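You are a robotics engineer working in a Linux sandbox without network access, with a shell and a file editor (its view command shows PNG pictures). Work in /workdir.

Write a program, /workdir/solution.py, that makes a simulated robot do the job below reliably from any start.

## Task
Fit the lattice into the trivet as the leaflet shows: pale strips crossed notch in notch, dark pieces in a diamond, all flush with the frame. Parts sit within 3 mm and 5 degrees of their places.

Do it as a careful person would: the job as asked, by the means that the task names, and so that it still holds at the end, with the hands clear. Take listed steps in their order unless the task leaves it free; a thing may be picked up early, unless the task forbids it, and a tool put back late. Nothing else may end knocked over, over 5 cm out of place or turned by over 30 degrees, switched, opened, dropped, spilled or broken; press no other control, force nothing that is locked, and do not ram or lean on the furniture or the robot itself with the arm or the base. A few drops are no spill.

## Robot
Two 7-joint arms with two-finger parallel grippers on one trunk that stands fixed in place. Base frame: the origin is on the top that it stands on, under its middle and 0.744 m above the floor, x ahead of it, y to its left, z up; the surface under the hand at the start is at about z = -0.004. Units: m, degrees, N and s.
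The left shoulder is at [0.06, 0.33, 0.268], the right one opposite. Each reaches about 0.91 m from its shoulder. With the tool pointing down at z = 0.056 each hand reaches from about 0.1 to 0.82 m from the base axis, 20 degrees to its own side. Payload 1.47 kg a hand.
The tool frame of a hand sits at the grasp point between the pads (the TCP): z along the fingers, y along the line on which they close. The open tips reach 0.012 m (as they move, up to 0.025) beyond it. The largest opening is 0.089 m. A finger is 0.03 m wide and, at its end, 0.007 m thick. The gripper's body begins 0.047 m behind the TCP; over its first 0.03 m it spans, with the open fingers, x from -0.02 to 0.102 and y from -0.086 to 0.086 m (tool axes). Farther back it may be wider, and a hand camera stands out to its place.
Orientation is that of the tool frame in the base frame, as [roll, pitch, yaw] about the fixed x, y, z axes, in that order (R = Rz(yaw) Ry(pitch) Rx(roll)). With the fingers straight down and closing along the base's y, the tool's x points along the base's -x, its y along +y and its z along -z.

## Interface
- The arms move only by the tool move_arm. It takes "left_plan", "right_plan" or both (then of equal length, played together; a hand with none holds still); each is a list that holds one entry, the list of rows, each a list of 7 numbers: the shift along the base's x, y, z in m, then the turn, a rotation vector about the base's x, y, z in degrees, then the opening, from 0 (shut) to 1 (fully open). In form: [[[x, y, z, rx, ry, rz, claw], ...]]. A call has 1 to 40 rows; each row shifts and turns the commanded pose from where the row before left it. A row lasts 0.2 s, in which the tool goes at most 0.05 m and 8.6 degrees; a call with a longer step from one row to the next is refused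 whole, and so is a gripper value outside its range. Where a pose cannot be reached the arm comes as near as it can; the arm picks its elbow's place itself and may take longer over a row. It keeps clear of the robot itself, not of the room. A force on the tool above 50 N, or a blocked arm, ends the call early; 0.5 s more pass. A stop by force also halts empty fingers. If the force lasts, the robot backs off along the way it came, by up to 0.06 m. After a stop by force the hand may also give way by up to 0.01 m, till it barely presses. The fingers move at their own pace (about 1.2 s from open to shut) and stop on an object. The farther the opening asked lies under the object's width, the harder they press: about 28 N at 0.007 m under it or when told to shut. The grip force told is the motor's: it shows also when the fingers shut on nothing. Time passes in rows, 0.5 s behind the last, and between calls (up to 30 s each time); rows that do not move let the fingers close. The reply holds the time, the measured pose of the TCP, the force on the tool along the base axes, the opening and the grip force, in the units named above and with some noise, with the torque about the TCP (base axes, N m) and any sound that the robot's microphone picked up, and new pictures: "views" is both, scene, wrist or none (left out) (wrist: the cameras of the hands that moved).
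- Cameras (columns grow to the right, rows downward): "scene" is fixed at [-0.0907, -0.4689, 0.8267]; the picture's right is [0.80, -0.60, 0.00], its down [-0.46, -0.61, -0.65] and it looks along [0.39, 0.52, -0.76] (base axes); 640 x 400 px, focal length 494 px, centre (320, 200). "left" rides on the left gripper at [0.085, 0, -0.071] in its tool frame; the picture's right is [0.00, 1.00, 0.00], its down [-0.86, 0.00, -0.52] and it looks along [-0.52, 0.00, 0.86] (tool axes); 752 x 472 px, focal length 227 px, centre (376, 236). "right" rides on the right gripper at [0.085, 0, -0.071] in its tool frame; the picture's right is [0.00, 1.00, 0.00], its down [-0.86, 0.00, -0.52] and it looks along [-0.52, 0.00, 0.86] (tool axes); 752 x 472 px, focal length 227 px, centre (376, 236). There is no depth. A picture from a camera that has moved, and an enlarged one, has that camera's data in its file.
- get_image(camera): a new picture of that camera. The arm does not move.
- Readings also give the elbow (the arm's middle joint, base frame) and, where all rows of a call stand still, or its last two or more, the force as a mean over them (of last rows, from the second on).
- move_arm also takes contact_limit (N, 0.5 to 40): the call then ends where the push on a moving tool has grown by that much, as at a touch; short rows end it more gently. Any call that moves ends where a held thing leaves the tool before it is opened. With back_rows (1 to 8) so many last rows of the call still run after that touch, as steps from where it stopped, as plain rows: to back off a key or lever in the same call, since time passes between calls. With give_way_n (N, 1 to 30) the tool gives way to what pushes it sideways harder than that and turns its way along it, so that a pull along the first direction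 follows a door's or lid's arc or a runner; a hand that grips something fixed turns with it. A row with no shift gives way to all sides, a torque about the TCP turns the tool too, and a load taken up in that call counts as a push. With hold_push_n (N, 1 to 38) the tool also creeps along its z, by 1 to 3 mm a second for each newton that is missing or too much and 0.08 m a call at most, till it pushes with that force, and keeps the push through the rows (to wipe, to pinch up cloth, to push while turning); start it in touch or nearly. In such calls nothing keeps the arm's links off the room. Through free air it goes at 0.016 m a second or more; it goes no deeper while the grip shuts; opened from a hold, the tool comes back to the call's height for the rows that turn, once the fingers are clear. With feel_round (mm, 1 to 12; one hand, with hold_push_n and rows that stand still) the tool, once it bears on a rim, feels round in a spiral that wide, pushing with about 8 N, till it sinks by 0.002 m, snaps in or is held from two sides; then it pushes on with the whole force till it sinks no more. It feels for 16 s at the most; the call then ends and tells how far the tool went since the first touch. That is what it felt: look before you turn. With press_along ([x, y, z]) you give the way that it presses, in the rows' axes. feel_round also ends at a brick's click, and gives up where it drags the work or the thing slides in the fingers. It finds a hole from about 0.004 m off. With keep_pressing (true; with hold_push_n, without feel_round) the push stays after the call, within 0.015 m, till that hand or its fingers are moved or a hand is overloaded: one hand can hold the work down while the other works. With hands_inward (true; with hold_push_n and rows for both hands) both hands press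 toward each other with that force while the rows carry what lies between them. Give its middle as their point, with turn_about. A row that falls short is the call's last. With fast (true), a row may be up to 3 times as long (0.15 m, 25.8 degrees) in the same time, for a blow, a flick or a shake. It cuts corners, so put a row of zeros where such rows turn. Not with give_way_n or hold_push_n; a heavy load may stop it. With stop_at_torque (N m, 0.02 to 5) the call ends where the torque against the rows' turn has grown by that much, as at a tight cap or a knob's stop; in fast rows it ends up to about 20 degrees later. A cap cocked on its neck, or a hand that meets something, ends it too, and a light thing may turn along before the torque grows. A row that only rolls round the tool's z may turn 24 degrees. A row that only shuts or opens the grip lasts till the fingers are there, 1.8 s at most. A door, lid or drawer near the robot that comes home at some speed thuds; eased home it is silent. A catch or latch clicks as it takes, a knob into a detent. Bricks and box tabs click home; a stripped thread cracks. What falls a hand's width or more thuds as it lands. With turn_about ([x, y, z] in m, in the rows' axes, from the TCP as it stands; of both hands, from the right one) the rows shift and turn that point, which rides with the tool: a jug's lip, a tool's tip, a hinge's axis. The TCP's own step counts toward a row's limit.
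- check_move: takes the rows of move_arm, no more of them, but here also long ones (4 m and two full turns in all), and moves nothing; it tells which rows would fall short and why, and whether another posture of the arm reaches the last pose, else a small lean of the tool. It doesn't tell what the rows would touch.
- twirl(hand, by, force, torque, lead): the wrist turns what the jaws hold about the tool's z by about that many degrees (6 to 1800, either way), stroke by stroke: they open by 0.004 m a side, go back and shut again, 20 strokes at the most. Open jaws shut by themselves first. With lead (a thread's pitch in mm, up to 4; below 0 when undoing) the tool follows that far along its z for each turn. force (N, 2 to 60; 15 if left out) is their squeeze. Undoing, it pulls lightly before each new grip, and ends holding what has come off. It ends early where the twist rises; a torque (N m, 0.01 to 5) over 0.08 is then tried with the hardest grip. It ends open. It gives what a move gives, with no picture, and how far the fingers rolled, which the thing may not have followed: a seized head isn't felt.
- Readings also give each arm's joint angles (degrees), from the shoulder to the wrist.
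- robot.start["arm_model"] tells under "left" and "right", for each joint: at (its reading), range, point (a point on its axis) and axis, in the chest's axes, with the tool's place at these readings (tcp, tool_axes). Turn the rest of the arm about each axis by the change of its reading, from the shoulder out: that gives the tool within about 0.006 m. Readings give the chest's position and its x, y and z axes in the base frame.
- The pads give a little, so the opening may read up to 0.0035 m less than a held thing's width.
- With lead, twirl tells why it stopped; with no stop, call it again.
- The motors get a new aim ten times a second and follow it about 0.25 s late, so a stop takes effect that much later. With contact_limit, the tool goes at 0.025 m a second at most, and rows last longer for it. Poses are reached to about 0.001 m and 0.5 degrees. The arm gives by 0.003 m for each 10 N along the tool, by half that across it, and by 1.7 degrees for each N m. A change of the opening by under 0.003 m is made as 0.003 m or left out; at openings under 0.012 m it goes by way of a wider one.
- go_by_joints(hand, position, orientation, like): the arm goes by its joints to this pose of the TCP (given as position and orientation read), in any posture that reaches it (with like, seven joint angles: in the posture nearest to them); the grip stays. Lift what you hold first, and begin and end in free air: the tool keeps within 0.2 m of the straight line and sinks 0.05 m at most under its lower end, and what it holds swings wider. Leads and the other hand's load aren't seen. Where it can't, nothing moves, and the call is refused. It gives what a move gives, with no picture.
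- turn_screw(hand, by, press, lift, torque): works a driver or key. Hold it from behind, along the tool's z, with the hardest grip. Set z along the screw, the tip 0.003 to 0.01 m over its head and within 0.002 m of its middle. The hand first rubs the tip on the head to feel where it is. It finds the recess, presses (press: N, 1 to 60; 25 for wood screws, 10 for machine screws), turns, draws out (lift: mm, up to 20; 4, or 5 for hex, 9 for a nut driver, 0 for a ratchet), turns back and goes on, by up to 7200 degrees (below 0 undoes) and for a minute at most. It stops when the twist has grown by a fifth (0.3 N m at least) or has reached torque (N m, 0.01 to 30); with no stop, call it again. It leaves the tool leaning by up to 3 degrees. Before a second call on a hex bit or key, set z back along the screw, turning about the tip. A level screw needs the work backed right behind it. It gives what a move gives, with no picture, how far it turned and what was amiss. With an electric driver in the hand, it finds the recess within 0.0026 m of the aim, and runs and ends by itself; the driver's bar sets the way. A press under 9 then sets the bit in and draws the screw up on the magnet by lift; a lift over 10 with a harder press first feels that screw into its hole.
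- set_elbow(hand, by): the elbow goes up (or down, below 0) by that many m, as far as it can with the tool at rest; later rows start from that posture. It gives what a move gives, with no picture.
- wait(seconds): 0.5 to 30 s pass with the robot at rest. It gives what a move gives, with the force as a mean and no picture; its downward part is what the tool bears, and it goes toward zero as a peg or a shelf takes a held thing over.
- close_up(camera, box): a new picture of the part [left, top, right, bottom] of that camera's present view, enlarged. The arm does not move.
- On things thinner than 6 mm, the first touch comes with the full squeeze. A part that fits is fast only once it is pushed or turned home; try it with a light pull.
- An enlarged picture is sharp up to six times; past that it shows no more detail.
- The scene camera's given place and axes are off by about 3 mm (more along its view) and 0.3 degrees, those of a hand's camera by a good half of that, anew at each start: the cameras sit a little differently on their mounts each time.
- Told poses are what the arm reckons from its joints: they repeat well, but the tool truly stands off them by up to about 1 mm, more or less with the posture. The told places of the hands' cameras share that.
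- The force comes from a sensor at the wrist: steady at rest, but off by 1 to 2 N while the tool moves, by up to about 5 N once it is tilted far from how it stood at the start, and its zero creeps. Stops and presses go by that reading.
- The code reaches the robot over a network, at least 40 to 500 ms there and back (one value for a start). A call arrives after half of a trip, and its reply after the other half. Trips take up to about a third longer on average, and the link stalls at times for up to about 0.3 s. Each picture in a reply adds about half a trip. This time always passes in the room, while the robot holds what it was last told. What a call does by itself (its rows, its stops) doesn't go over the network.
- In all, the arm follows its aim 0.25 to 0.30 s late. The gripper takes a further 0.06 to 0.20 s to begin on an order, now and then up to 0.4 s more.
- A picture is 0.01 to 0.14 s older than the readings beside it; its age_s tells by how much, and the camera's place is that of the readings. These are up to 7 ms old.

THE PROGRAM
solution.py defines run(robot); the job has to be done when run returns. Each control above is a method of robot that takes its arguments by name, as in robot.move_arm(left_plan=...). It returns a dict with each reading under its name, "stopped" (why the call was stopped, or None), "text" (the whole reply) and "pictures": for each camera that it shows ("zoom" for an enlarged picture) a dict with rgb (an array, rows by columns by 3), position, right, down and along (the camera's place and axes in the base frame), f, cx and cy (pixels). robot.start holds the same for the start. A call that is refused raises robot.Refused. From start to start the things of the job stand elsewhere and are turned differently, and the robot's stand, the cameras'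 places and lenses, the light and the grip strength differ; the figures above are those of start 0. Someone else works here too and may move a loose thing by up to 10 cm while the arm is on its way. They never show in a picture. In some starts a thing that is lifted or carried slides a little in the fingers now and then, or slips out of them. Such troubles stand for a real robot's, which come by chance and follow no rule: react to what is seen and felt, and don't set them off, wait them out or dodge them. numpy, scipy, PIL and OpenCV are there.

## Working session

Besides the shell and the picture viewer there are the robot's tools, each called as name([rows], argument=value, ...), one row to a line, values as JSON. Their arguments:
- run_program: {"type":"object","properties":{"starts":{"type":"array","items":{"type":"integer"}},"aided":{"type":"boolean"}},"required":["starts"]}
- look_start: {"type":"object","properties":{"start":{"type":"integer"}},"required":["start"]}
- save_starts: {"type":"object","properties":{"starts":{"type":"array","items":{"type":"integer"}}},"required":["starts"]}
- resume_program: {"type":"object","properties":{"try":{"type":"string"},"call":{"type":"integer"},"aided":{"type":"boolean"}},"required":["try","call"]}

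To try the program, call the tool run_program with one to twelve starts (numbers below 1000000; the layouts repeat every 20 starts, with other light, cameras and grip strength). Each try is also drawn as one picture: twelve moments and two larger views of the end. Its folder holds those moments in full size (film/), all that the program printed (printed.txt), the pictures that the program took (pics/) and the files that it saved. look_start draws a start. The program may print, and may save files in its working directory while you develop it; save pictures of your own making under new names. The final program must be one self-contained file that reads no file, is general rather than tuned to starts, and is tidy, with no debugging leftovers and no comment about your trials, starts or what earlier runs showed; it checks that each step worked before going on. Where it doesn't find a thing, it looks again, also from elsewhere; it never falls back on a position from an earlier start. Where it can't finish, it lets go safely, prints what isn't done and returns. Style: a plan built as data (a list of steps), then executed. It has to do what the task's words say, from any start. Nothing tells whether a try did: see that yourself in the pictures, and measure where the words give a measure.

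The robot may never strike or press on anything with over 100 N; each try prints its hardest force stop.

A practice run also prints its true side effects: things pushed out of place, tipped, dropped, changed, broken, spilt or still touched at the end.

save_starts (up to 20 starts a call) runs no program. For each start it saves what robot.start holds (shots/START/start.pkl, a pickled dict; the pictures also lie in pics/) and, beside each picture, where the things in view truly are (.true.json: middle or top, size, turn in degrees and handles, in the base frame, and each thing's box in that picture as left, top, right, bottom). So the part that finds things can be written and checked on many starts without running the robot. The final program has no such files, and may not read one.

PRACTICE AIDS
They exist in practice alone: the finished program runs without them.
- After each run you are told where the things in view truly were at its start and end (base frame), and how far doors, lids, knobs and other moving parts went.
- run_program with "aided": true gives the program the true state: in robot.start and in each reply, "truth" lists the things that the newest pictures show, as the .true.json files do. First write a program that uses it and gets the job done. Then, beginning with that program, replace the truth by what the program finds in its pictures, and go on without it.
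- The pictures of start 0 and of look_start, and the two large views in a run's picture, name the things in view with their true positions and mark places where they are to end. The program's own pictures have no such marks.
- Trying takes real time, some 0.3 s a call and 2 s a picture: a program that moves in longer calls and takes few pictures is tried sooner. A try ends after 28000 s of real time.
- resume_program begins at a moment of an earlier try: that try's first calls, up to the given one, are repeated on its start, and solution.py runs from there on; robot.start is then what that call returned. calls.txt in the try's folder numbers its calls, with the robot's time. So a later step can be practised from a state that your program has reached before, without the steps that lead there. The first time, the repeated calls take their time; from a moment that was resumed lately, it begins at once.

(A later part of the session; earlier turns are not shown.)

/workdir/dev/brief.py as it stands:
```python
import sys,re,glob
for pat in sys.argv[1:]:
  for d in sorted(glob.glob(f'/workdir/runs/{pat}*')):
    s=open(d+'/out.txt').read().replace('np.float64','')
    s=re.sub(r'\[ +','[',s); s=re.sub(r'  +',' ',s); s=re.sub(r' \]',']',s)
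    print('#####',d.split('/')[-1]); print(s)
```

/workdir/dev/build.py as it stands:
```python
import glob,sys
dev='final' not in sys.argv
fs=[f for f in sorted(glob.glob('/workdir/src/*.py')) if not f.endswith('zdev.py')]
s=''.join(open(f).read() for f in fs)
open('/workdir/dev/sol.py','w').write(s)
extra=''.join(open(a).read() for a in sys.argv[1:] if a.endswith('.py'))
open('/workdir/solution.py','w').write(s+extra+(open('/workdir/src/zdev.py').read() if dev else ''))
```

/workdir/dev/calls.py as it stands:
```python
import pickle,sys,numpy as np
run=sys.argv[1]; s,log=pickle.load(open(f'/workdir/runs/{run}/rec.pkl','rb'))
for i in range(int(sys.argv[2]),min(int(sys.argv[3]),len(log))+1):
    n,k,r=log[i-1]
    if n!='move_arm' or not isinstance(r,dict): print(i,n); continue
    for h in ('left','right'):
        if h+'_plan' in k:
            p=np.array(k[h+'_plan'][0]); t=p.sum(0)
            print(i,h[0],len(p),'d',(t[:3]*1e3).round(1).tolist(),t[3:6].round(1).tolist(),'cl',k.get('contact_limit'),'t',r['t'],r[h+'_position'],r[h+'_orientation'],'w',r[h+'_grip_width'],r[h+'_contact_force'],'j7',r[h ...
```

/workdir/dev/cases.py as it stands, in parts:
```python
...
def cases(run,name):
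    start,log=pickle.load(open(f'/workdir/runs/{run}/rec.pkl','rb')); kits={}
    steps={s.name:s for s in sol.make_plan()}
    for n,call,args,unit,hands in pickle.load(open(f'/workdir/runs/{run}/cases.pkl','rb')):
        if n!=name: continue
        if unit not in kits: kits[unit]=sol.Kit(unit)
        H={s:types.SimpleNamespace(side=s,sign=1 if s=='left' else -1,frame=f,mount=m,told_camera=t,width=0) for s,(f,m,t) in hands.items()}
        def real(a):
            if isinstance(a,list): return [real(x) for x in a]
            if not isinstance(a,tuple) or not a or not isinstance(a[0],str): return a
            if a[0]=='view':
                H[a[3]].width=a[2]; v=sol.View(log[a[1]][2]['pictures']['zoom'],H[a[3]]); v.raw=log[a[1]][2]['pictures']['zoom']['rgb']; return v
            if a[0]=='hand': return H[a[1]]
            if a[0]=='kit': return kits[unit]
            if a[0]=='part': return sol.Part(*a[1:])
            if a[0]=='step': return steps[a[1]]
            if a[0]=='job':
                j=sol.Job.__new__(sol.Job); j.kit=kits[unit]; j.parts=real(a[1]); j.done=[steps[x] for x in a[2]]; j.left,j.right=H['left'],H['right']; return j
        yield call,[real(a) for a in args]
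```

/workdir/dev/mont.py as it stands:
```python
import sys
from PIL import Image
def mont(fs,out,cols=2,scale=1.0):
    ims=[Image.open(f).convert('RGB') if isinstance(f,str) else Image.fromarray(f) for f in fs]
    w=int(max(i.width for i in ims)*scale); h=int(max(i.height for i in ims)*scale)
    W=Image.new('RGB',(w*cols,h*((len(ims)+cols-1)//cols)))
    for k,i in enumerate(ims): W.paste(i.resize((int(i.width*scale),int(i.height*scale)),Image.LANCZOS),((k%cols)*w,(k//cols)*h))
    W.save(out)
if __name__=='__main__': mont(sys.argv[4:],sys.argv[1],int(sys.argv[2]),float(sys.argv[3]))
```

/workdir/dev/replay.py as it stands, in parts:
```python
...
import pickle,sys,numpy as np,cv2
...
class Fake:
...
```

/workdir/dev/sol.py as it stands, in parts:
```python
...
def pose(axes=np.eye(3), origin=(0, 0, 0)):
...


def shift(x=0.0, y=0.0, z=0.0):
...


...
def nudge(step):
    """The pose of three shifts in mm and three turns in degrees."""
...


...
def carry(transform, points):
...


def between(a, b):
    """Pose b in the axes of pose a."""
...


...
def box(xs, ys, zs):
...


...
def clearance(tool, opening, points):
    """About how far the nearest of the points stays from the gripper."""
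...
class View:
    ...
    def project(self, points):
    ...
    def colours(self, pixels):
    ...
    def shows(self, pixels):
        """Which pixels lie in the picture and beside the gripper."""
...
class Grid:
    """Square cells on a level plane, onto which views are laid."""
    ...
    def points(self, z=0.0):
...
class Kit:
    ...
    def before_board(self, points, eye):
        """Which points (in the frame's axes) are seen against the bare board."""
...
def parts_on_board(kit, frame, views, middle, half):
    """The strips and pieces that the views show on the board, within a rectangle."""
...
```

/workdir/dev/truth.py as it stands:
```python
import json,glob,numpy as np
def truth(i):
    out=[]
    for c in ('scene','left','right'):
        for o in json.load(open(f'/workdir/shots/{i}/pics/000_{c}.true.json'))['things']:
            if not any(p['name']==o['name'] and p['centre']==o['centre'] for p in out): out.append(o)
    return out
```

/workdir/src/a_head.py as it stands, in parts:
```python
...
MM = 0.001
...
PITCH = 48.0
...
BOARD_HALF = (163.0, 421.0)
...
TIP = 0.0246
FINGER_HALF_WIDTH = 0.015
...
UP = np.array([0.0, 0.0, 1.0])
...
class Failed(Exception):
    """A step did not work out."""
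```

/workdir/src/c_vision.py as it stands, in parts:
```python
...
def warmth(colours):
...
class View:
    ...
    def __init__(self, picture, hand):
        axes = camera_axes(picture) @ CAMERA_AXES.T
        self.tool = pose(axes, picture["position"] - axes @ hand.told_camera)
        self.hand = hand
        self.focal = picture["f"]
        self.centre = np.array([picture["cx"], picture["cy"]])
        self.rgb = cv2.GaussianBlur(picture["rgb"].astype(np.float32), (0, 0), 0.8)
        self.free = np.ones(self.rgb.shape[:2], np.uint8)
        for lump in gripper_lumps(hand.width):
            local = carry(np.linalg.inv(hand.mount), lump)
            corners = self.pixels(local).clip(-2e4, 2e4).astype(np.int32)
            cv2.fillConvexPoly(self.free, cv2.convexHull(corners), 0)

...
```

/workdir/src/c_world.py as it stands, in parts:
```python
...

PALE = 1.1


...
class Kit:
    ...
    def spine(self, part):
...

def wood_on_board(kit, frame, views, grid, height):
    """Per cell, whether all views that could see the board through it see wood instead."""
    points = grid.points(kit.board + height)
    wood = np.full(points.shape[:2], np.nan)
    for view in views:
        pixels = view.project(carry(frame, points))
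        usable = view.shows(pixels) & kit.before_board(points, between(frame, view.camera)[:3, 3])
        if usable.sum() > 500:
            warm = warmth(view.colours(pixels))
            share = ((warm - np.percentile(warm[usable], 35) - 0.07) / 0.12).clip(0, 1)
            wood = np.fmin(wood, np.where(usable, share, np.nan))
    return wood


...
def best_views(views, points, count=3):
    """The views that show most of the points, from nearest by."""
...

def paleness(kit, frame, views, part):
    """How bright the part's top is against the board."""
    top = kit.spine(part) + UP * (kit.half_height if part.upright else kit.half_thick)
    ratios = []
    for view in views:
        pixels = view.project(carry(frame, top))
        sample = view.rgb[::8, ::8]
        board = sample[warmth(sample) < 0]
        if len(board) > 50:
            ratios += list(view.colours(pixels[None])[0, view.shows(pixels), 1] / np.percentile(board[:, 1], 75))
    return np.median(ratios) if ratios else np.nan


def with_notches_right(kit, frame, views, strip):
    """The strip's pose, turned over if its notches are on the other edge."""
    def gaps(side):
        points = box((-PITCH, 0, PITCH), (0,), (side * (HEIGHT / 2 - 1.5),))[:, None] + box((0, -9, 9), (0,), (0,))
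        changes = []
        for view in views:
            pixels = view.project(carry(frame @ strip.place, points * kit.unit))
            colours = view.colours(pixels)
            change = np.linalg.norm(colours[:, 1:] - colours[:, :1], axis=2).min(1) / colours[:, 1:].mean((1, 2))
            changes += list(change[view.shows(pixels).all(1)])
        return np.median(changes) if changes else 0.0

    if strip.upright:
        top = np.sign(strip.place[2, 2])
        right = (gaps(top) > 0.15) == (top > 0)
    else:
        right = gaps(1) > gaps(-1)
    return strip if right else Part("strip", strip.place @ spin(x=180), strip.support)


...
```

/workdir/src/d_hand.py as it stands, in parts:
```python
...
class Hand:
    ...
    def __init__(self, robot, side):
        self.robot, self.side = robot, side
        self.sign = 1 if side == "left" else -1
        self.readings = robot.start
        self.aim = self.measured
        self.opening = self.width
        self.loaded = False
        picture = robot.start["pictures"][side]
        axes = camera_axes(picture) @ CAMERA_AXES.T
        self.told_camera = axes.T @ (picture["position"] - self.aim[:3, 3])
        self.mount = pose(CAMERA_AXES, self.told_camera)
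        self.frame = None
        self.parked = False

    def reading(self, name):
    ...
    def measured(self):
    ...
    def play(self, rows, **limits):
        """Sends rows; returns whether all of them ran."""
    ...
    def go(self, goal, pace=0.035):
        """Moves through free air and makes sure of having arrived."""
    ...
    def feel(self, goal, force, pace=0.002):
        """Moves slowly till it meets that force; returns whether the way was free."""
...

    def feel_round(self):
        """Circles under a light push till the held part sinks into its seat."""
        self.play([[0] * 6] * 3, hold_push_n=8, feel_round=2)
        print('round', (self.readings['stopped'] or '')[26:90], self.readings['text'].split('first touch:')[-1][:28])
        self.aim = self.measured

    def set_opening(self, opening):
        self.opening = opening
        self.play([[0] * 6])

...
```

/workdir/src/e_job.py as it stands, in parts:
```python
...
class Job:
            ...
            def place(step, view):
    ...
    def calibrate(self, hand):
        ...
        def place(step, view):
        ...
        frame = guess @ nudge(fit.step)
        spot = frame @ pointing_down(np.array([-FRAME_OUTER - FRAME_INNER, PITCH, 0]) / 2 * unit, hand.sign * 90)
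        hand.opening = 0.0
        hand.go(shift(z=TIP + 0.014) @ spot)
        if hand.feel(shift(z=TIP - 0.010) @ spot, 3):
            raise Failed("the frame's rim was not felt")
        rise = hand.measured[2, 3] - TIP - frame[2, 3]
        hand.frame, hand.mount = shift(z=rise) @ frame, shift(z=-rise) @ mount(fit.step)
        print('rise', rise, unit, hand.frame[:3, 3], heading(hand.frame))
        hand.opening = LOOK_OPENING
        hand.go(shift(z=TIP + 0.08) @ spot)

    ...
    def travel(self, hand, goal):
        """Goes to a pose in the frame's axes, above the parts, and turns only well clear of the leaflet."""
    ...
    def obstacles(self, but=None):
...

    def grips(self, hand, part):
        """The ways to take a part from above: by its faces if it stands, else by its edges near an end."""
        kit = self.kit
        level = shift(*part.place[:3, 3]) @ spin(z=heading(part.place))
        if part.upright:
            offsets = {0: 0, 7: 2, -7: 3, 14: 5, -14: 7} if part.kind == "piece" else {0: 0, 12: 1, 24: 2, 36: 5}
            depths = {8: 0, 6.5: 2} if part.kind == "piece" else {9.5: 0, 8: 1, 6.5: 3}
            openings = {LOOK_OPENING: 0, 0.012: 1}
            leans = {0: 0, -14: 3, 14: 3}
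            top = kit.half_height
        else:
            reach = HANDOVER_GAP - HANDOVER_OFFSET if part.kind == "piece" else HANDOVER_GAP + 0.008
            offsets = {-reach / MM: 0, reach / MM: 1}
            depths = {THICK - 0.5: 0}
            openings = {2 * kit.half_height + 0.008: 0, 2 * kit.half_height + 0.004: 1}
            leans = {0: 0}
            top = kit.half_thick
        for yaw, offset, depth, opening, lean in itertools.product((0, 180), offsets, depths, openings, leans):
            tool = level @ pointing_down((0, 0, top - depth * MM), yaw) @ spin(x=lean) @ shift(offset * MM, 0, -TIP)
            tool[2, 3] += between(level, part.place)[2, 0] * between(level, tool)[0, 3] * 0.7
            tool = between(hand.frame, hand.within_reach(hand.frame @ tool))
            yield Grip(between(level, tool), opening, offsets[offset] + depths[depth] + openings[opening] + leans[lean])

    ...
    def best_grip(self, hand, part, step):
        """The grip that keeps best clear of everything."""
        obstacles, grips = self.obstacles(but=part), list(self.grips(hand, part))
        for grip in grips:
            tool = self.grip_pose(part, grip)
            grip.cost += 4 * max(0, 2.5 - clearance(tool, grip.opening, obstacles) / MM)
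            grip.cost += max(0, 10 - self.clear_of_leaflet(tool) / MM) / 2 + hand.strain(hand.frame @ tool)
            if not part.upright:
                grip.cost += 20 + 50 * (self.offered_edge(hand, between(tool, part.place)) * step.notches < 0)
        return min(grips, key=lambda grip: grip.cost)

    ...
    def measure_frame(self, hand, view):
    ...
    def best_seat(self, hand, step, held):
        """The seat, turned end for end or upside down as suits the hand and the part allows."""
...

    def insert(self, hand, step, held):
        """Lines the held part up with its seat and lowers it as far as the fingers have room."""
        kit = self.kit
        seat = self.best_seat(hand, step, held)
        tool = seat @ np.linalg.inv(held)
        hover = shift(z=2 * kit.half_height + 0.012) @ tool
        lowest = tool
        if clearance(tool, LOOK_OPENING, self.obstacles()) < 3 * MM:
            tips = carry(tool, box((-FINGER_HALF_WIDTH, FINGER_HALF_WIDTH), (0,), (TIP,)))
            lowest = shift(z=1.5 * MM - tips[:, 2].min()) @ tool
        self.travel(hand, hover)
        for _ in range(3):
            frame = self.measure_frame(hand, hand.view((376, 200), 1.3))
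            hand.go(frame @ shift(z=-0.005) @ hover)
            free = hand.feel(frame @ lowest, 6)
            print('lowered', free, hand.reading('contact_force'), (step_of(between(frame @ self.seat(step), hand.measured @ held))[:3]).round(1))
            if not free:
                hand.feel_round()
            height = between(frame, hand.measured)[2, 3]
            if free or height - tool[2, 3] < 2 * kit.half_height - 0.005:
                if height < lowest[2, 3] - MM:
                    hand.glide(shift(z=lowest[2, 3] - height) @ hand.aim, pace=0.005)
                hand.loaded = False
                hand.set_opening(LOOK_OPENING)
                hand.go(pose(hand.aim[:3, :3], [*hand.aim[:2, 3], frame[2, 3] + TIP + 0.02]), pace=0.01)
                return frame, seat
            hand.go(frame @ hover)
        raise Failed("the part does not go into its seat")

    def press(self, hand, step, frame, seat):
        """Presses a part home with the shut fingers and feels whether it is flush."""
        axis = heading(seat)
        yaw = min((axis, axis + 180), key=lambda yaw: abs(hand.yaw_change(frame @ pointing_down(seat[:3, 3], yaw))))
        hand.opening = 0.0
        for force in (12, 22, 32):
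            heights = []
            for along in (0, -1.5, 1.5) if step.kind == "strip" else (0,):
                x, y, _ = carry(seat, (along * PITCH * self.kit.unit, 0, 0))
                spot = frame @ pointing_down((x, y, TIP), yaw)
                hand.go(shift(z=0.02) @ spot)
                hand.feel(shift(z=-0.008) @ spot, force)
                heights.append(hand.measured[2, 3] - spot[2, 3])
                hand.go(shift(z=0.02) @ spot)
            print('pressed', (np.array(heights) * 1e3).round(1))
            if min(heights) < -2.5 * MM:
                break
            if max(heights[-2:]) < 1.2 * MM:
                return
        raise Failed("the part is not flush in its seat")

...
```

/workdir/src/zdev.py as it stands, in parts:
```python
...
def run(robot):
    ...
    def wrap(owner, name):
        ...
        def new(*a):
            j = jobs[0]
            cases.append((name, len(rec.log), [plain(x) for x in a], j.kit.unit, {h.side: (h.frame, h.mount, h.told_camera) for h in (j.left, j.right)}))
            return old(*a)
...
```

```bash
cd /workdir && python3 dev/brief.py 017_start32 | sed -n '/lower strip 1/,/TROUBLE/p' | cut -c1-130; python3 dev/calls.py 017_start32 116 122 | cut -c1-200; python3 dev/brief.py 017_start24 | sed -n '/upper strip 3/,/left piece 1/p' | cut -c1-130; python3 dev/calls.py 017_start24 234 243 | cut -c1-200; python3 dev/brief.py 017_start24 | sed -n '/right piece 2/,/right piece 3/p' | cut -c1-160
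```

```text
[52] ===== lower strip 1
[54] sight [-0.1 -0.7 0.1 -0. 0.2 0.] 0.96 cost 0.1
[57] grip 0.006 [0.3 0.2 -0.3]
[59] held [0.06 0.54 -0.28 0. 0.02 -0.05] 0.94 0.6 87
[63] frame [0.28 0.2 -0.26 0.04 -0.07 0.01] 0.91
[65] lowered False [0.1 0.6 0.4] [-0.2 -0.2 19.9]
[66] STOPPED stopped in row 3 (left hand): it sank and bears again, or is held from two sides; the commanded pose is now the measu
[66] round d): it sank and bears again, or is held from two sides; the comm [-0.0007, 0.001, -0.0097]
c
[77] pressed [11.6 17.4 0.7]
[86] pressed [0.4 0. 0.2]
[86] ===== lower strip 2
[89] sight [-0.2 -0.7 0.1 -0. 0.3 0.1] 0.99 cost 0.1
[92] grip 0.006 [0.3 -0.1 -0.1]
[94] held [0.42 0.58 -0.41 0. 0.02 -0.03] 0.95 0.6 87
[98] frame [0.35 0.27 -0.18 0.04 -0.05 -0.] 0.91
[100] lowered False [-0.3 0. -0.6] [-0.3 0.5 18.9]
[101] STOPPED stopped in row 3 (left hand): it sank and bears again, or is held from two sides; the commanded pose is now the meas
[101] round d): it sank and bears again, or is held from two sides; the comm [-0.0007, 0.0002, -0.0097]

[112] pressed [0.5 0.2 0.6]
[112] ===== lower strip 3
[115] sight [-0. -0.3 0.1 -0. 0.5 -0.] 0.95 cost 0.1
[118] grip 0.006 [0.2 0.2 0.]
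[120] held [0.07 0.6 -0.51 0. 0.02 -0.05] 0.94 0.6 90
[124] frame [0.29 0.53 -0.03 0.05 -0.03 -0.04] 0.91
[126] lowered False [-0.4 0.4 0.8] [-0.3 -0.9 19.7]
[127] STOPPED stopped in row 3 (left hand): it sank and bears again, or is held from two sides; the commanded pose is now the meas
[127] round d): it sank and bears again, or is held from two sides; the comm [-0.0015, 0.0039, -0.0099]

[138] pressed [11.1 18.2 3.8]
[147] pressed [11. 18.5 3.]
[156] pressed [10.8 4.7 -7.9]
[156] TROUBLE the part is not flush in its seat
116 l 2 d [0.1, -0.2, -54.8] [0.0, -0.0, 0.0] cl None t 196.2 [0.3963, 0.2006, 0.0625] [-179.8, 0.1, -5.4] w 0.014 [0.0, 0.3, 0.0] j7 16.0  
117 l 7 d [-0.0, 0.1, -19.9] [-0.0, -0.0, -0.0] cl 3 t 198.2 [0.3968, 0.2006, 0.0434] [-179.8, 0.0, -5.4] w 0.014 [0.1, 0.3, 0.1] j7 16.0  
118 l 1 d [0.0, 0.0, 0.0] [0.0, 0.0, 0.0] cl None t 199.7 [0.3967, 0.2006, 0.0434] [-179.8, 0.0, -5.4] w 0.006 [0.2, 0.2, 0.0] j7 16.0  
119 l 3 d [0.0, 0.0, 30.0] [0.0, 0.0, 0.0] cl None t 200.9 [0.3963, 0.2005, 0.0737] [-179.8, 0.0, -5.4] w 0.006 [-0.2, 0.6, -0.2] j7 16.0  
120 close_up
121 l 1 d [-0.0, 0.0, 23.0] [0.0, -0.0, -0.0] cl None t 202.0 [0.3961, 0.2, 0.0964] [-179.8, 0.0, -5.4] w 0.006 [-0.1, 0.1, -0.4] j7 16.1  
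122 l 14 d [-71.0, -231.6, -0.0] [-0.4, -0.2, -90.1] cl None t 205.4 [0.3251, -0.031, 0.0956] [-180.0, -0.5, -95.6] w 0.006 [-0.1, 0.5, -0.2] j7 -40.3  
[220] ===== upper strip 3
[223] sight [-0. 0.7 -0.1 0. -0.4 -0.] 0.99 cost 0.0
[226] grip 0.0059 [-0.1 0.1 0.4]
[228] held [-0.41 -0.07 -1.68 0. 0.01 0.11] 1.0 0.6 74
[232] frame [-0.13 0.7 0.06 -0.06 0.03 -0.01] 0.8
[234] lowered True [0. 0. 0.1] [-0.2 0. -12.3]
[241] STOPPED stopped in row 14 (left hand): the force on the tool passed its limit at 50 N (the readings are from after the stop)
[245] pressed [0.2 -0. 0.2]
[245] ===== left piece 1
234 l 8 d [0.0, 0.1, -14.6] [-0.0, -0.0, -0.0] cl 6 t 399.2 [0.3687, 0.1119, 0.0578] [180.0, -0.3, 6.5] w 0.0059 [0.0, 0.0, 0.1] j7 43.2  
235 l 1 d [0.0, 0.0, 0.0] [0.0, 0.0, 0.0] cl None t 400.5 [0.3687, 0.112, 0.0578] [180.0, -0.3, 6.5] w 0.014 [0.0, 0.0, 0.4] j7 43.2  
236 l 2 d [0.0, 0.0, 18.5] [0.0, 0.0, 0.0] cl None t 401.6 [0.3689, 0.1118, 0.0766] [180.0, -0.3, 6.5] w 0.014 [-0.2, 0.1, 0.2] j7 41.0  
237 l 1 d [-0.3, 0.1, -0.1] [-0.1, 0.3, -0.1] cl None t 402.9 [0.3691, 0.1117, 0.0766] [179.8, 0.1, 6.5] w 0.0 [-0.1, -0.1, 0.3] j7 40.4  
238 l 15 d [-0.1, 0.1, -28.0] [0.0, -0.0, -0.0] cl 12 t 406.5 [0.3695, 0.1115, 0.0566] [179.9, 0.2, 6.5] w 0.0 [-0.2, 0.5, 1.3] j7 42.7 stopped in row 15 (left hand): the force on the tool changed by 
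239 l 1 d [-0.0, 0.0, 19.8] [0.0, 0.0, 0.0] cl None t 407.4 [0.3682, 0.1117, 0.076] [179.8, 0.1, 6.5] w 0.0 [0.0, -0.1, 0.1] j7 40.5  
240 l 3 d [-74.3, -8.2, 0.1] [0.0, -0.0, -0.0] cl None t 408.6 [0.2945, 0.1038, 0.0767] [179.8, 0.0, 6.5] w 0.0 [-0.4, 0.1, 0.3] j7 41.8  
241 l 15 d [-0.1, -0.0, -28.1] [0.0, 0.0, -0.0] cl 12 t 412.1 [0.2953, 0.1026, 0.0564] [179.9, 0.1, 6.4] w 0.0 [-0.3, -0.1, 0.2] j7 43.9 stopped in row 14 (left hand): the force on the tool passed its
242 l 1 d [-1.1, 1.1, 20.0] [0.0, -0.1, -0.1] cl None t 412.9 [0.2937, 0.1039, 0.0761] [179.8, 0.1, 6.5] w 0.0 [0.0, 0.3, 0.2] j7 41.7  
243 l 7 d [148.9, 16.5, -0.0] [0.0, -0.0, -0.0] cl None t 415.0 [0.4432, 0.121, 0.0759] [179.9, 0.2, 6.5] w 0.0 [-0.1, 0.0, 0.4] j7 38.9  
[347] ===== right piece 2
[353] sight [0.8 0.7 1.7 -0.1 0.5 0.3] 0.5 cost 20.2
[353] TROUBLE the part is no longer where it was
[366] survey p(129,-218,-21|0|1.00) p(-112,-288,-21|0|1.00) p(95,-198,-21|0|0.96)
[371] sight [0.3 -0. 0.6 0.1 -0. 0.4] 1.0 cost 20.1
[373] pick touched 0.00023200877840951623
[375] grip 0.0199 [0.2 0.1 -0.4]
[377] held [-0.19 0.06 0.07 -0. 0. 0.15] 1.0 0.6 43
[385] grip 0.0059 [-0.4 0.3 0.6]
[390] held [0.68 0.01 -0.12 -0. -0.01 0.07] 1.0 0.91 45
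[394] frame [-0.52 0.11 -0.42 -0.03 -0.06 0.] 0.77
[396] lowered True [-0.2 0.2 0.5] [-0. -0.3 11.5]
[401] pressed [0.5]
[401] ===== right piece 3
```

```bash
cd /workdir && cat > /tmp/t.py <<'E'
import sys; sys.path.insert(0,'/workdir/dev')
from cases import *
old=sol.paleness
def pal(kit,frame,views,part):
    v=old(kit,frame,views,part); log.append((part.kind[0],round(part.place[0,3]*1e3),round(part.place[1,3]*1e3),round(float(v),2))); return v
sol.paleness=pal
for run in ('017_start22',):
  for call,args in cases(run,'parts_on_board'):
    log=[]; sol.parts_on_board(*args); print(call,log[:14])
    ims=[v.raw for v in args[2]]
mont(ims[2:],'/tmp/a.png',2,0.6)
E
python3 /tmp/t.py
```

```text
26 [('s', 140, -216, 0.97), ('s', 129, 34, 0.85), ('s', 63, -386, 1.01), ('s', 128, 48, 0.76), ('s', 69, -396, 1.03), ('s', 78, -416, 1.18), ('s', 149, -60, 0.98), ('s', 147, -54, 0.98), ('s', 144, -255, 0.99), ('s', 143, -255, 0.99), ('s', 141, -255, 0.99), ('s', 174, -257, 1.04), ('s', 173, -257, 1.04), ('s', 171, -257, 1.04)]
52 [('s', 0, 258, nan), ('s', -1, 258, nan), ('s', -3, 258, nan), ('s', 0, 289, nan), ('s', 0, 225, nan), ('s', -1, 225, nan), ('s', -1, 319, nan), ('s', -78, 127, nan), ('s', 41, 162, nan), ('s', -106, 126, nan), ('s', -133, 124, nan), ('s', 95, 162, nan), ('s', 123, 163, nan), ('s', 105, 162, nan)]
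```

View /tmp/a.png

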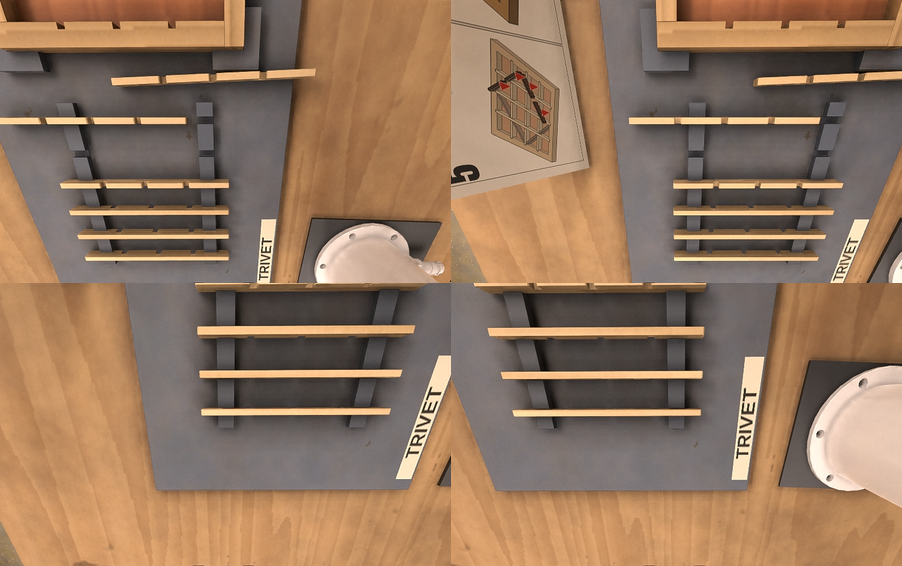

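```bash
cd /workdir
python3 - <<'E'
import sys; sys.path.insert(0,'/workdir/dev')
from cases import *
import glob,os
for d in sorted(glob.glob('/workdir/runs/01[37]_*')):
    run=os.path.basename(d); out=[]
    for k,(call,(kit,frame,views,mid,half)) in enumerate(cases(run,'parts_on_board')):
        if k>1: break
        g=sol.Grid(sol.shift(*mid),half,0.006); P=g.points(kit.board); cs=[]
        for v in views:
            px=v.project(sol.carry(frame,P)); u=v.shows(px)&kit.before_board(P,sol.between(frame,v.camera)[:3,3])
            cs.append(np.median(v.colours(px)[u],0))
        cs=np.array(cs); out.append('G %3d-%3d r/g %.2f-%.2f b/g %.2f-%.2f'%(cs[:,1].min(),cs[:,1].max(),(cs[:,0]/cs[:,1]).min(),(cs[:,0]/cs[:,1]).max(),(cs[:,2]/cs[:,1]).min(),(cs[:,2]/cs[:,1]).max()))
    print(run,' | '.join(out))
E
python3 dev/brief.py 017_start21 017_start24 | grep -B2 '] round  ' | grep -v frame | cut -c1-100
```

```text
013_start1 G  92-104 r/g 0.91-0.93 b/g 1.01-1.03 | G  87-103 r/g 0.92-0.96 b/g 0.98-1.01
013_start12 G  94-110 r/g 0.97-0.99 b/g 1.08-1.11 | G  98-116 r/g 0.99-1.03 b/g 0.98-1.05
013_start2 G 107-119 r/g 0.95-0.97 b/g 1.00-1.02 | G  90-117 r/g 0.99-1.02 b/g 0.96-0.98
013_start3 G 120-150 r/g 0.92-0.95 b/g 1.00-1.02 | G  85-114 r/g 0.95-0.98 b/g 0.98-1.00
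013_start4 G 103-131 r/g 0.90-0.92 b/g 1.00-1.02 | G  93-119 r/g 0.91-0.98 b/g 1.00-1.01
013_start5 G 104-116 r/g 0.92-0.94 b/g 0.99-1.01 | G  96-113 r/g 0.94-0.99 b/g 0.97-0.99
017_start21 G 119-138 r/g 0.91-0.93 b/g 1.04-1.05 | G 110-146 r/g 0.87-0.89 b/g 1.05-1.07
017_start22 G 103-118 r/g 0.96-0.97 b/g 1.05-1.07 | G  96-111 r/g 1.07-1.10 b/g 0.96-0.99
017_start24 G 104-120 r/g 0.97-0.98 b/g 1.05-1.07 | G  87-117 r/g 0.96-1.04 b/g 1.01-1.05
017_start25 G 100-116 r/g 0.92-0.94 b/g 1.08-1.10 | G  89-111 r/g 0.91-0.96 b/g 1.07-1.08
017_start32 G 111-139 r/g 0.91-0.93 b/g 1.07-1.09 | G  97-124 r/g 0.92-0.99 b/g 1.04-1.07
017_start36 G  96-113 r/g 0.88-0.90 b/g 0.98-1.00 | G 103-132 r/g 0.86-0.91 b/g 0.96-0.99
```

```bash
cd /workdir && python3 - <<'E'
p='src/c_vision.py'; s=open(p).read()
s=s.replace("""(0, 0), 0.8)
""","""(0, 0), 0.8) * hand.gains
""")
open(p,'w').write(s)
p='src/d_hand.py'; s=open(p).read()
s=s.replace("""        self.frame = None
""","""        self.gains = np.ones(3, np.float32)
        self.frame = None
""")
s=s.replace("""    def set_opening(self, opening):""","""    def wiggle_down(self, depth, radius=1.6 * MM, turns=3):
        \"\"\"Sinks by the depth, the second half of it in a widening spiral.\"\"\"
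        shares = np.linspace(0, 1, 8 * turns + 1)
        angles = 2 * math.pi * turns * shares
        spiral = np.column_stack([radius * shares * np.cos(angles), radius * shares * np.sin(angles),
                                  -depth * (1 + shares) / 2])
        path = np.vstack([(0, 0, 0), spiral, (0, 0, -depth)])
        self.aim = shift(z=-depth) @ self.aim
        self.play([[*row, 0, 0, 0] for row in np.diff(path, axis=0)])

    def set_opening(self, opening):""")
open(p,'w').write(s)
p='src/c_world.py'; s=open(p).read()
s=s.replace("PALE = 1.1\n","PALE = 1.25\nBOARD_TINT = np.array([0.92, 1.0, 1.05], np.float32)\n")
a=s.index("def paleness("); b=s.index("def with_notches_right")
s=s[:a]+'''def paleness(kit, frame, views, part):
    """How bright the part's top is against the board."""
    top = kit.spine(part) + UP * (kit.half_height if part.upright else kit.half_thick)
    ratios = []
    for view in views:
        pixels = view.project(carry(frame, top))
        ratios += list(view.colours(pixels[None])[0, view.shows(pixels), 1] / board_colour(kit, frame, [view])[1])
    return np.median(ratios) if ratios else np.nan


'''+s[b:]
s=s.replace('''def wood_on_board(''','''def board_colour(kit, frame, views):
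    points = Grid(np.eye(4), np.array(BOARD_HALF) * kit.unit, 0.012).points(kit.board)
    colours = []
    for view in views:
        pixels = view.project(carry(frame, points))
        usable = view.shows(pixels) & kit.before_board(points, between(frame, view.camera)[:3, 3])
        colours.append(view.colours(pixels)[usable])
    colours = np.vstack(colours)
    return np.median(colours[warmth(colours) <= np.median(warmth(colours))], axis=0)


def wood_on_board(''')
open(p,'w').write(s)
p='src/e_job.py'; s=open(p).read()
s=s.replace("""        print('rise', rise""","""        colour = board_colour(self.kit, hand.frame, views)
        hand.gains = hand.gains * BOARD_TINT * colour[1] / colour
        print('rise', hand.gains.round(2), rise""")
open(p,'w').write(s)
p='src/zdev.py'; s=open(p).read()
s=s.replace("(h.frame, h.mount, h.told_camera) for","(h.frame, h.mount, h.told_camera, h.gains) for")
open(p,'w').write(s)
p='dev/cases.py'; s=open(p).read()
s=s.replace("told_camera=t,width=0) for s,(f,m,t) in","told_camera=t,width=0,gains=g[0] if g else np.ones(3,np.float32)) for s,(f,m,t,*g) in")
open(p,'w').write(s)
E
python3 dev/build.py; cat > /tmp/t.py <<'E'
import sys; sys.path.insert(0,'/workdir/dev')
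from cases import *
import glob,os
from multiprocessing import Pool
def f(run):
    out=run
    for k,(call,(kit,frame,views,mid,half)) in enumerate(cases(run,'parts_on_board')):
        if k>1: break
        c=sol.board_colour(kit,frame,views); g=sol.BOARD_TINT*c[1]/c
        for v in views: v.rgb=v.rgb*g
        ps=sol.parts_on_board(kit,frame,views,mid,half)
        out+=' | g%.2f,%.2f'%(g[0],g[2])
        for kind in ('strip','piece'):
            v=[sol.paleness(kit,frame,sol.best_views(views,sol.carry(frame,kit.spine(p))),p) for p in ps if p.kind==kind]
            if v: out+=' %d%s %.2f-%.2f sup %.2f'%(len(v),kind[0],min(v),max(v),min(p.support for p in ps if p.kind==kind))
    return out
runs=[os.path.basename(d) for pat in sys.argv[1:] for d in sorted(glob.glob('/workdir/runs/'+pat))]
for o in Pool(6).map(f,runs): print(o)
E
cp /tmp/t.py dev/t_survey.py; nproc; OMP_NUM_THREADS=1 python3 dev/t_survey.py '01[37]_*'; for r in 21 24; do grep -B1 '] round  ' runs/017_start$r/out.txt | cut -c1-100; done
```

```text
2
013_start1 | g1.02,1.02 8p 0.68-0.91 sup 0.75 | g1.00,1.03 6s 1.70-1.85 sup 0.97
013_start12 | g0.95,0.94 8p 0.69-0.85 sup 0.95 | g0.95,0.99 6s 1.77-2.01 sup 0.96
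013_start2 | g0.98,1.02 8p 0.66-0.77 sup 0.98 | g0.93,1.06 6s 1.51-1.77 sup 0.75 1p 0.81-0.81 sup 1.00
013_start3 | g1.00,1.02 8p 0.66-0.75 sup 0.98 | g0.98,1.03 6s 1.51-1.76 sup 0.89
013_start4 | g1.03,1.03 8p 0.62-0.90 sup 0.96 | g1.01,1.02 6s 1.53-1.73 sup 0.97
013_start5 | g1.01,1.03 8p 0.77-0.94 sup 0.96 | g0.97,1.05 6s 1.58-1.81 sup 0.96
017_start21 | g1.02,0.99 8p 0.63-0.83 sup 0.75 | g1.06,0.97 6s 1.52-1.68 sup 0.97
017_start22 | g0.97,0.97 8p 0.73-0.85 sup 0.75 | g0.86,1.06 6s 1.69-1.97 sup 0.75 1p 0.88-0.88 sup 1.00
017_start24 | g0.96,0.98 8p 0.63-0.91 sup 0.96 | g0.96,1.00 6s 1.70-1.95 sup 0.92
017_start25 | g1.02,0.95 8p 0.76-0.93 sup 0.96 | g1.00,0.95 6s 1.66-1.86 sup 0.97
017_start32 | g1.01,0.96 8p 0.67-0.87 sup 0.96 | g1.00,0.98 6s 1.54-1.72 sup 0.97
017_start36 | g1.05,1.05 8p 0.71-0.95 sup 0.92 | g1.07,1.06 6s 1.61-1.88 sup 0.97
[91] lowered False [-0.1  0.3  0.4] [ 0.1 -0.   9.2]
[92] round   [0.0001, 0.0002, -0.001]
--
[220] lowered False [ 0.6 -0.6 -0.2] [-0.   0.2 17.8]
[221] round   [-0.0002, 0.0001, -0.0013]
--
[345] lowered False [ 0.  -0.7  0.1] [ 0.5  1.3 16.1]
[346] round   [-0.0003, 0.0004, -0.0013]
--
[369] lowered False [ 0.1 -0.5  0. ] [-0.3  1.  16.2]
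[370] round   [-0.0003, 0.0, -0.0004]
[117] lowered False [-0.8  0.7  1.5] [ 0.8 -0.3  9.6]
[118] round   [-0.0009, 0.0013, -0.0007]
--
[298] lowered False [-0.1 -0.1 -0.2] [ 0.3 -0.3 17.6]
[299] round   [-0.0005, 0.0004, -0.001]
--
[320] lowered False [ 0.1  0.  -0.1] [ 0.1  0.6 21.4]
[321] round   [0.0, 0.0002, -0.0013]
```

```bash
cd /workdir && python3 dev/calls.py 017_start21 344 352 | cut -c1-170; python3 dev/calls.py 017_start24 319 327 | cut -c1-170; python3 - <<'E'
import pickle
s,log=pickle.load(open('/workdir/runs/017_start21/rec.pkl','rb'))
t=log[345][2]['text']; print([l for l in t.splitlines() if not l.startswith(('left_','chest','right_j','right_e'))])
s,log=pickle.load(open('/workdir/runs/017_start24/rec.pkl','rb'))
t=log[240][2]['text']; print([l for l in t.splitlines() if not l.startswith(('right_','chest','left_j','left_e'))])
E
grep -h 'lowered\|round \|=====' runs/017_start{21,24,25,36}/out.txt | awk '/=====/{p=($4=="piece"); next} p' | grep -v 'lowered True' | cut -c1-125
```

```text
344 r 1 d [-0.4, -0.5, -5.0] [0.0, -0.0, -0.1] cl None t 573.7 [0.2891, -0.0575, 0.0758] [-180.0, 0.0, 128.9] w 0.0055 [0.5, -0.6, -0.2] j7 -75.2  
345 r 9 d [-0.2, -0.2, -17.2] [0.0, -0.0, -0.1] cl 6 t 575.8 [0.2895, -0.0579, 0.0663] [-180.0, 0.0, 128.9] w 0.0055 [0.0, -0.7, 0.1] j7 -76.4 stopped in row 8 (right han
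346 r 3 d [0.0, 0.0, 0.0] [0.0, 0.0, 0.0] cl None t 594.3 [0.2888, -0.0573, 0.0481] [179.4, -0.2, 129.6] w 0.0055 [3.5, -2.3, 9.6] j7 -79.5  
347 r 3 d [0.0, 0.0, 10.6] [0.0, 0.0, 0.0] cl None t 595.5 [0.2879, -0.0584, 0.0537] [179.6, -0.3, 128.8] w 0.0055 [4.1, 2.2, -2.2] j7 -78.0  
348 r 1 d [0.0, 0.0, 0.0] [0.0, 0.0, 0.0] cl None t 597.2 [0.2884, -0.0585, 0.0536] [179.5, -0.3, 128.8] w 0.0135 [2.1, -1.1, 0.3] j7 -78.0  
349 r 2 d [0.0, 0.0, 18.6] [0.0, 0.0, 0.0] cl None t 598.3 [0.286, -0.0595, 0.0725] [-179.8, 0.0, 128.7] w 0.014 [-0.2, -0.4, 0.2] j7 -75.6  
350 r 1 d [2.8, 2.2, 4.8] [0.7, -0.5, 0.9] cl None t 599.1 [0.289, -0.0574, 0.0771] [179.3, -0.3, 129.5] w 0.014 [0.1, -0.7, 0.1] j7 -76.4  
351 r 1 d [-0.2, -1.0, -0.0] [-0.5, 0.3, -1.0] cl None t 600.6 [0.2886, -0.0582, 0.077] [179.9, -0.1, 128.6] w 0.0 [-0.1, -0.5, 0.3] j7 -75.4  
352 r 14 d [0.0, -0.0, -28.0] [-0.0, -0.0, -0.0] cl 12 t 604.0 [0.2891, -0.0581, 0.0569] [179.9, -0.1, 128.6] w 0.0 [0.4, -0.8, 1.3] j7 -77.5 stopped in row 14 (right han
319 r 1 d [-0.8, 0.7, -4.8] [-0.0, -0.0, -0.1] cl None t 546.8 [0.2951, 0.0787, 0.0743] [-179.9, 0.2, 51.3] w 0.0059 [0.2, 0.0, 0.1] j7 5.3  
320 r 9 d [0.1, -0.1, -16.1] [-0.0, -0.0, 0.0] cl 6 t 548.7 [0.2951, 0.0789, 0.0687] [-179.9, 0.2, 51.2] w 0.0059 [0.1, 0.0, -0.1] j7 5.3 stopped in row 6 (right hand): t
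321 r 3 d [0.0, 0.0, 0.0] [0.0, 0.0, 0.0] cl None t 567.5 [0.2958, 0.0794, 0.0478] [-179.8, -0.1, 52.0] w 0.0059 [0.8, -2.0, 8.3] j7 4.5  
322 r 3 d [0.0, 0.0, 10.5] [0.0, 0.0, 0.0] cl None t 568.8 [0.2953, 0.0795, 0.054] [179.7, 0.0, 51.4] w 0.0059 [2.5, 0.7, -1.2] j7 6.1  
323 r 1 d [0.0, 0.0, 0.0] [0.0, 0.0, 0.0] cl None t 569.8 [0.2953, 0.0795, 0.054] [179.9, 0.4, 51.4] w 0.014 [-0.2, 0.3, -0.1] j7 5.7  
324 r 2 d [0.0, 0.0, 18.5] [0.0, 0.0, 0.0] cl None t 570.9 [0.2955, 0.0793, 0.0735] [179.9, 0.4, 51.4] w 0.014 [0.3, 0.2, -0.5] j7 6.2  
325 r 1 d [0.3, 0.1, 3.3] [0.6, -0.1, 0.6] cl None t 571.7 [0.2958, 0.0793, 0.0762] [-179.9, -0.3, 51.9] w 0.014 [0.0, -0.1, 0.0] j7 5.7  
326 r 1 d [-0.1, -0.3, 0.1] [-0.3, -0.1, -0.5] cl None t 573.1 [0.2957, 0.0792, 0.0761] [-179.9, -0.3, 51.4] w 0.0 [0.1, 0.0, -0.3] j7 6.2  
327 r 14 d [-0.0, -0.0, -27.9] [-0.1, 0.0, 0.0] cl 12 t 576.8 [0.2955, 0.0796, 0.0566] [-179.9, -0.2, 51.4] w 0.0 [0.4, -0.1, 1.2] j7 5.8 stopped in row 14 (right hand): 
['t: 594.3', 'right_position: [0.2888, -0.0573, 0.0481]', 'right_orientation: [179.4, -0.2, 129.6]', 'right_contact_force: [3.5, -2.3, 9.6]', 'right_mean force: [-0.5, -1.87, 7.55]', 'right_wrist_torque: [0.16, 0.06, -0.07]', 'right_grip_width: 0.0055', 'right_gripper_force: 20.1', "right joints allow a turn about the tool's z of: [250.0, -90.0]", 'the right tool went since the first touch: [-0.0003, 0.0004, -0.0013]']
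['t: 412.1', 'left_position: [0.2953, 0.1026, 0.0564]', 'left_orientation: [179.9, 0.1, 6.4]', 'left_contact_force: [-0.3, -0.1, 0.2]', 'left_wrist_torque: [0.0, -0.03, -0.01]', 'left_grip_width: 0.0', 'left_gripper_force: 22.4', "left joints allow a turn about the tool's z of: [220.0, -170.0]", 'stops so far: 1, the hardest at 50 N', 'stopped in row 14 (left hand): the force on the tool passed its limit at 50 N (the readings are from after the stop); the commanded pose is now the measured one']
[220] lowered False [ 0.6 -0.6 -0.2] [-0.   0.2 17.8]
[221] round   [-0.0002, 0.0001, -0.0013]
[303] lowered False [ 0.3 -0.6  0.4] [ 0.5  0.4 16.9]
[304] round nd): it sank and bears again, or is held from two sides; the com  [-0.0002, -0.0005, -0.0176]
[345] lowered False [ 0.  -0.7  0.1] [ 0.5  1.3 16.1]
[346] round   [-0.0003, 0.0004, -0.0013]
[369] lowered False [ 0.1 -0.5  0. ] [-0.3  1.  16.2]
[370] round   [-0.0003, 0.0, -0.0004]
[298] lowered False [-0.1 -0.1 -0.2] [ 0.3 -0.3 17.6]
[299] round   [-0.0005, 0.0004, -0.001]
[320] lowered False [ 0.1  0.  -0.1] [ 0.1  0.6 21.4]
[321] round   [0.0, 0.0002, -0.0013]
```

```bash
cd /workdir && python3 - <<'E'
p='src/d_hand.py'; s=open(p).read()
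a=s.index("    def feel_round(self):"); b=s.index("    def wiggle_down(")
s=s[:a]+s[b:]
s=s.replace("radius=1.6 * MM","radius=2 * MM")
open(p,'w').write(s)
p='src/e_job.py'; s=open(p).read()
a=s.index("    def insert(self, hand, step, held):"); b=s.index("    def press(self")
s=s[:a]+'''    def level_on_rim(self, hand, frame, seat, tool):
        """Rests a strip on the rim beside its slots, which levels it in the fingers; returns the tool's height."""
        on_rim = frame @ shift(z=2 * self.kit.half_height) @ seat @ shift(y=0.010) @ between(seat, tool)
        hand.go(shift(z=0.010) @ on_rim)
        if hand.feel(shift(z=-0.010) @ on_rim, 10):
            raise Failed("the strip did not meet the rim")
        height = between(frame, hand.measured)[2, 3]
        hand.go(shift(z=0.008) @ hand.aim)
        print('level', round((height - tool[2, 3] - 2 * self.kit.half_height) * 1e3, 1))
        return height - 2 * self.kit.half_height

    def lower(self, hand, step, tool, depth):
        """Lowers the held part by that depth into its seat, where the tool would stand as given."""
        entry = shift(z=2 * self.kit.half_height) @ tool
        goal = shift(z=-depth) @ entry
        hand.go(shift(z=0.005) @ entry)
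        if step.kind == "strip":
            hand.go(entry)
        elif hand.feel(goal, 5):
            return True
        hand.wiggle_down(3 * MM)
        free = hand.feel(goal, 10)
        print('lowered', free, hand.reading('contact_force'), round((hand.measured[2, 3] - goal[2, 3]) * 1e3, 1))
        return hand.measured[2, 3] - goal[2, 3] < 2 * MM

    def room_to_lower(self, tool):
        """How deep the part can go before the fingers meet the frame or the lattice."""
        if clearance(tool, 0.012, self.obstacles()) > 2 * MM:
            return 2 * self.kit.half_height
        tips = carry(tool, box((-FINGER_HALF_WIDTH, FINGER_HALF_WIDTH), (0,), (TIP,)))
        return 2 * self.kit.half_height + tips[:, 2].min() - 1.5 * MM

    def insert(self, hand, step, held):
        """Lines the held part up with its seat, lowers it in and lets go."""
        seat = self.best_seat(hand, step, held)
        tool = seat @ np.linalg.inv(held)
        depth = self.room_to_lower(tool)
        hover = shift(z=2 * self.kit.half_height + 0.012) @ tool
        self.travel(hand, hover)
        for _ in range(3):
            if step.kind == "strip":
                tool[2, 3] = self.level_on_rim(hand, hand.frame, seat, tool)
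                hand.go(hand.frame @ hover)
            frame = self.measure_frame(hand, hand.view((376, 200), 1.3))
            if self.lower(hand, step, frame @ tool, depth):
                hand.loaded = False
                hand.set_opening(0.012)
                hand.go(pose(hand.aim[:3, :3], [*hand.aim[:2, 3], frame[2, 3] + TIP + 0.02]), pace=0.01)
                return frame, seat
            print('NOTE blocked')
            hand.go(frame @ hover, pace=0.01)
        raise Failed("the part does not go into its seat")

'''+s[b:]
s=s.replace("""    def grips(self, hand, part):""","""    def grips(self, hand, part, step):""")
s=s.replace("list(self.grips(hand, part))","list(self.grips(hand, part, step))")
s=s.replace("""            offsets = {0: 0, 7: 2, -7: 3, 14: 5, -14: 7} if part.kind == "piece" else {0: 0, 12: 1, 24: 2, 36: 5}
""","""            mid_cell = PITCH / 2 * kit.unit / MM
            offsets = {0: {0: 0, 7: 2, -7: 3, 14: 5, -14: 7}, 1: {0: 0, 12: 1, 24: 2, 36: 5},
                       -1: {mid_cell: 0, 0: 6}}[step.notches]
""")
s=s.replace("for force in (12, 22, 32):","for force in (6, 15, 28):")
open(p,'w').write(s)
E
cat > /tmp/x_bench.py <<'E'

_lower = Job.lower
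_benched = set()
def lower(self, hand, step, tool, depth):
    if step.name in ('lower strip 2', 'upper strip 2', 'left piece 2') and step.name not in _benched:
        _benched.add(step.name); res = []
        rel = between(hand.frame, tool); seat = self.seat(step)
        for dx, dy, dyaw in [(0, 0, 0), (.8, 0, 0), (-.8, 0, 0), (0, .8, 0), (0, -.8, 0), (1.4, 0, 0), (-1.4, 0, 0), (0, 1.4, 0), (0, -1.4, 0), (1, 1, 0), (-1, -1, 0), (0, 0, .4), (0, 0, -.4), (0, 0, 0)]:
            ok = _lower(self, hand, step, tool @ nudge([dx, dy, 0, 0, 0, dyaw * (1 if step.kind == 'strip' else 4)]), depth)
            res.append(f'{dx},{dy},{dyaw}:' + ('ok' if ok else 'NO'))
            hand.go(shift(z=2 * self.kit.half_height + 0.012) @ tool, pace=0.01)
            if not ok and step.kind == 'strip':
                h = self.level_on_rim(hand, hand.frame, seat, rel); tool = shift(z=h - rel[2, 3]) @ tool; rel[2, 3] = h
        print('NOTE', ' '.join(res))
    return _lower(self, hand, step, tool, depth)
Job.lower = lower
_plan = make_plan
def make_plan(): return _plan()[:8]
E
python3 dev/build.py /tmp/x_bench.py
```

```text
(no output)
```

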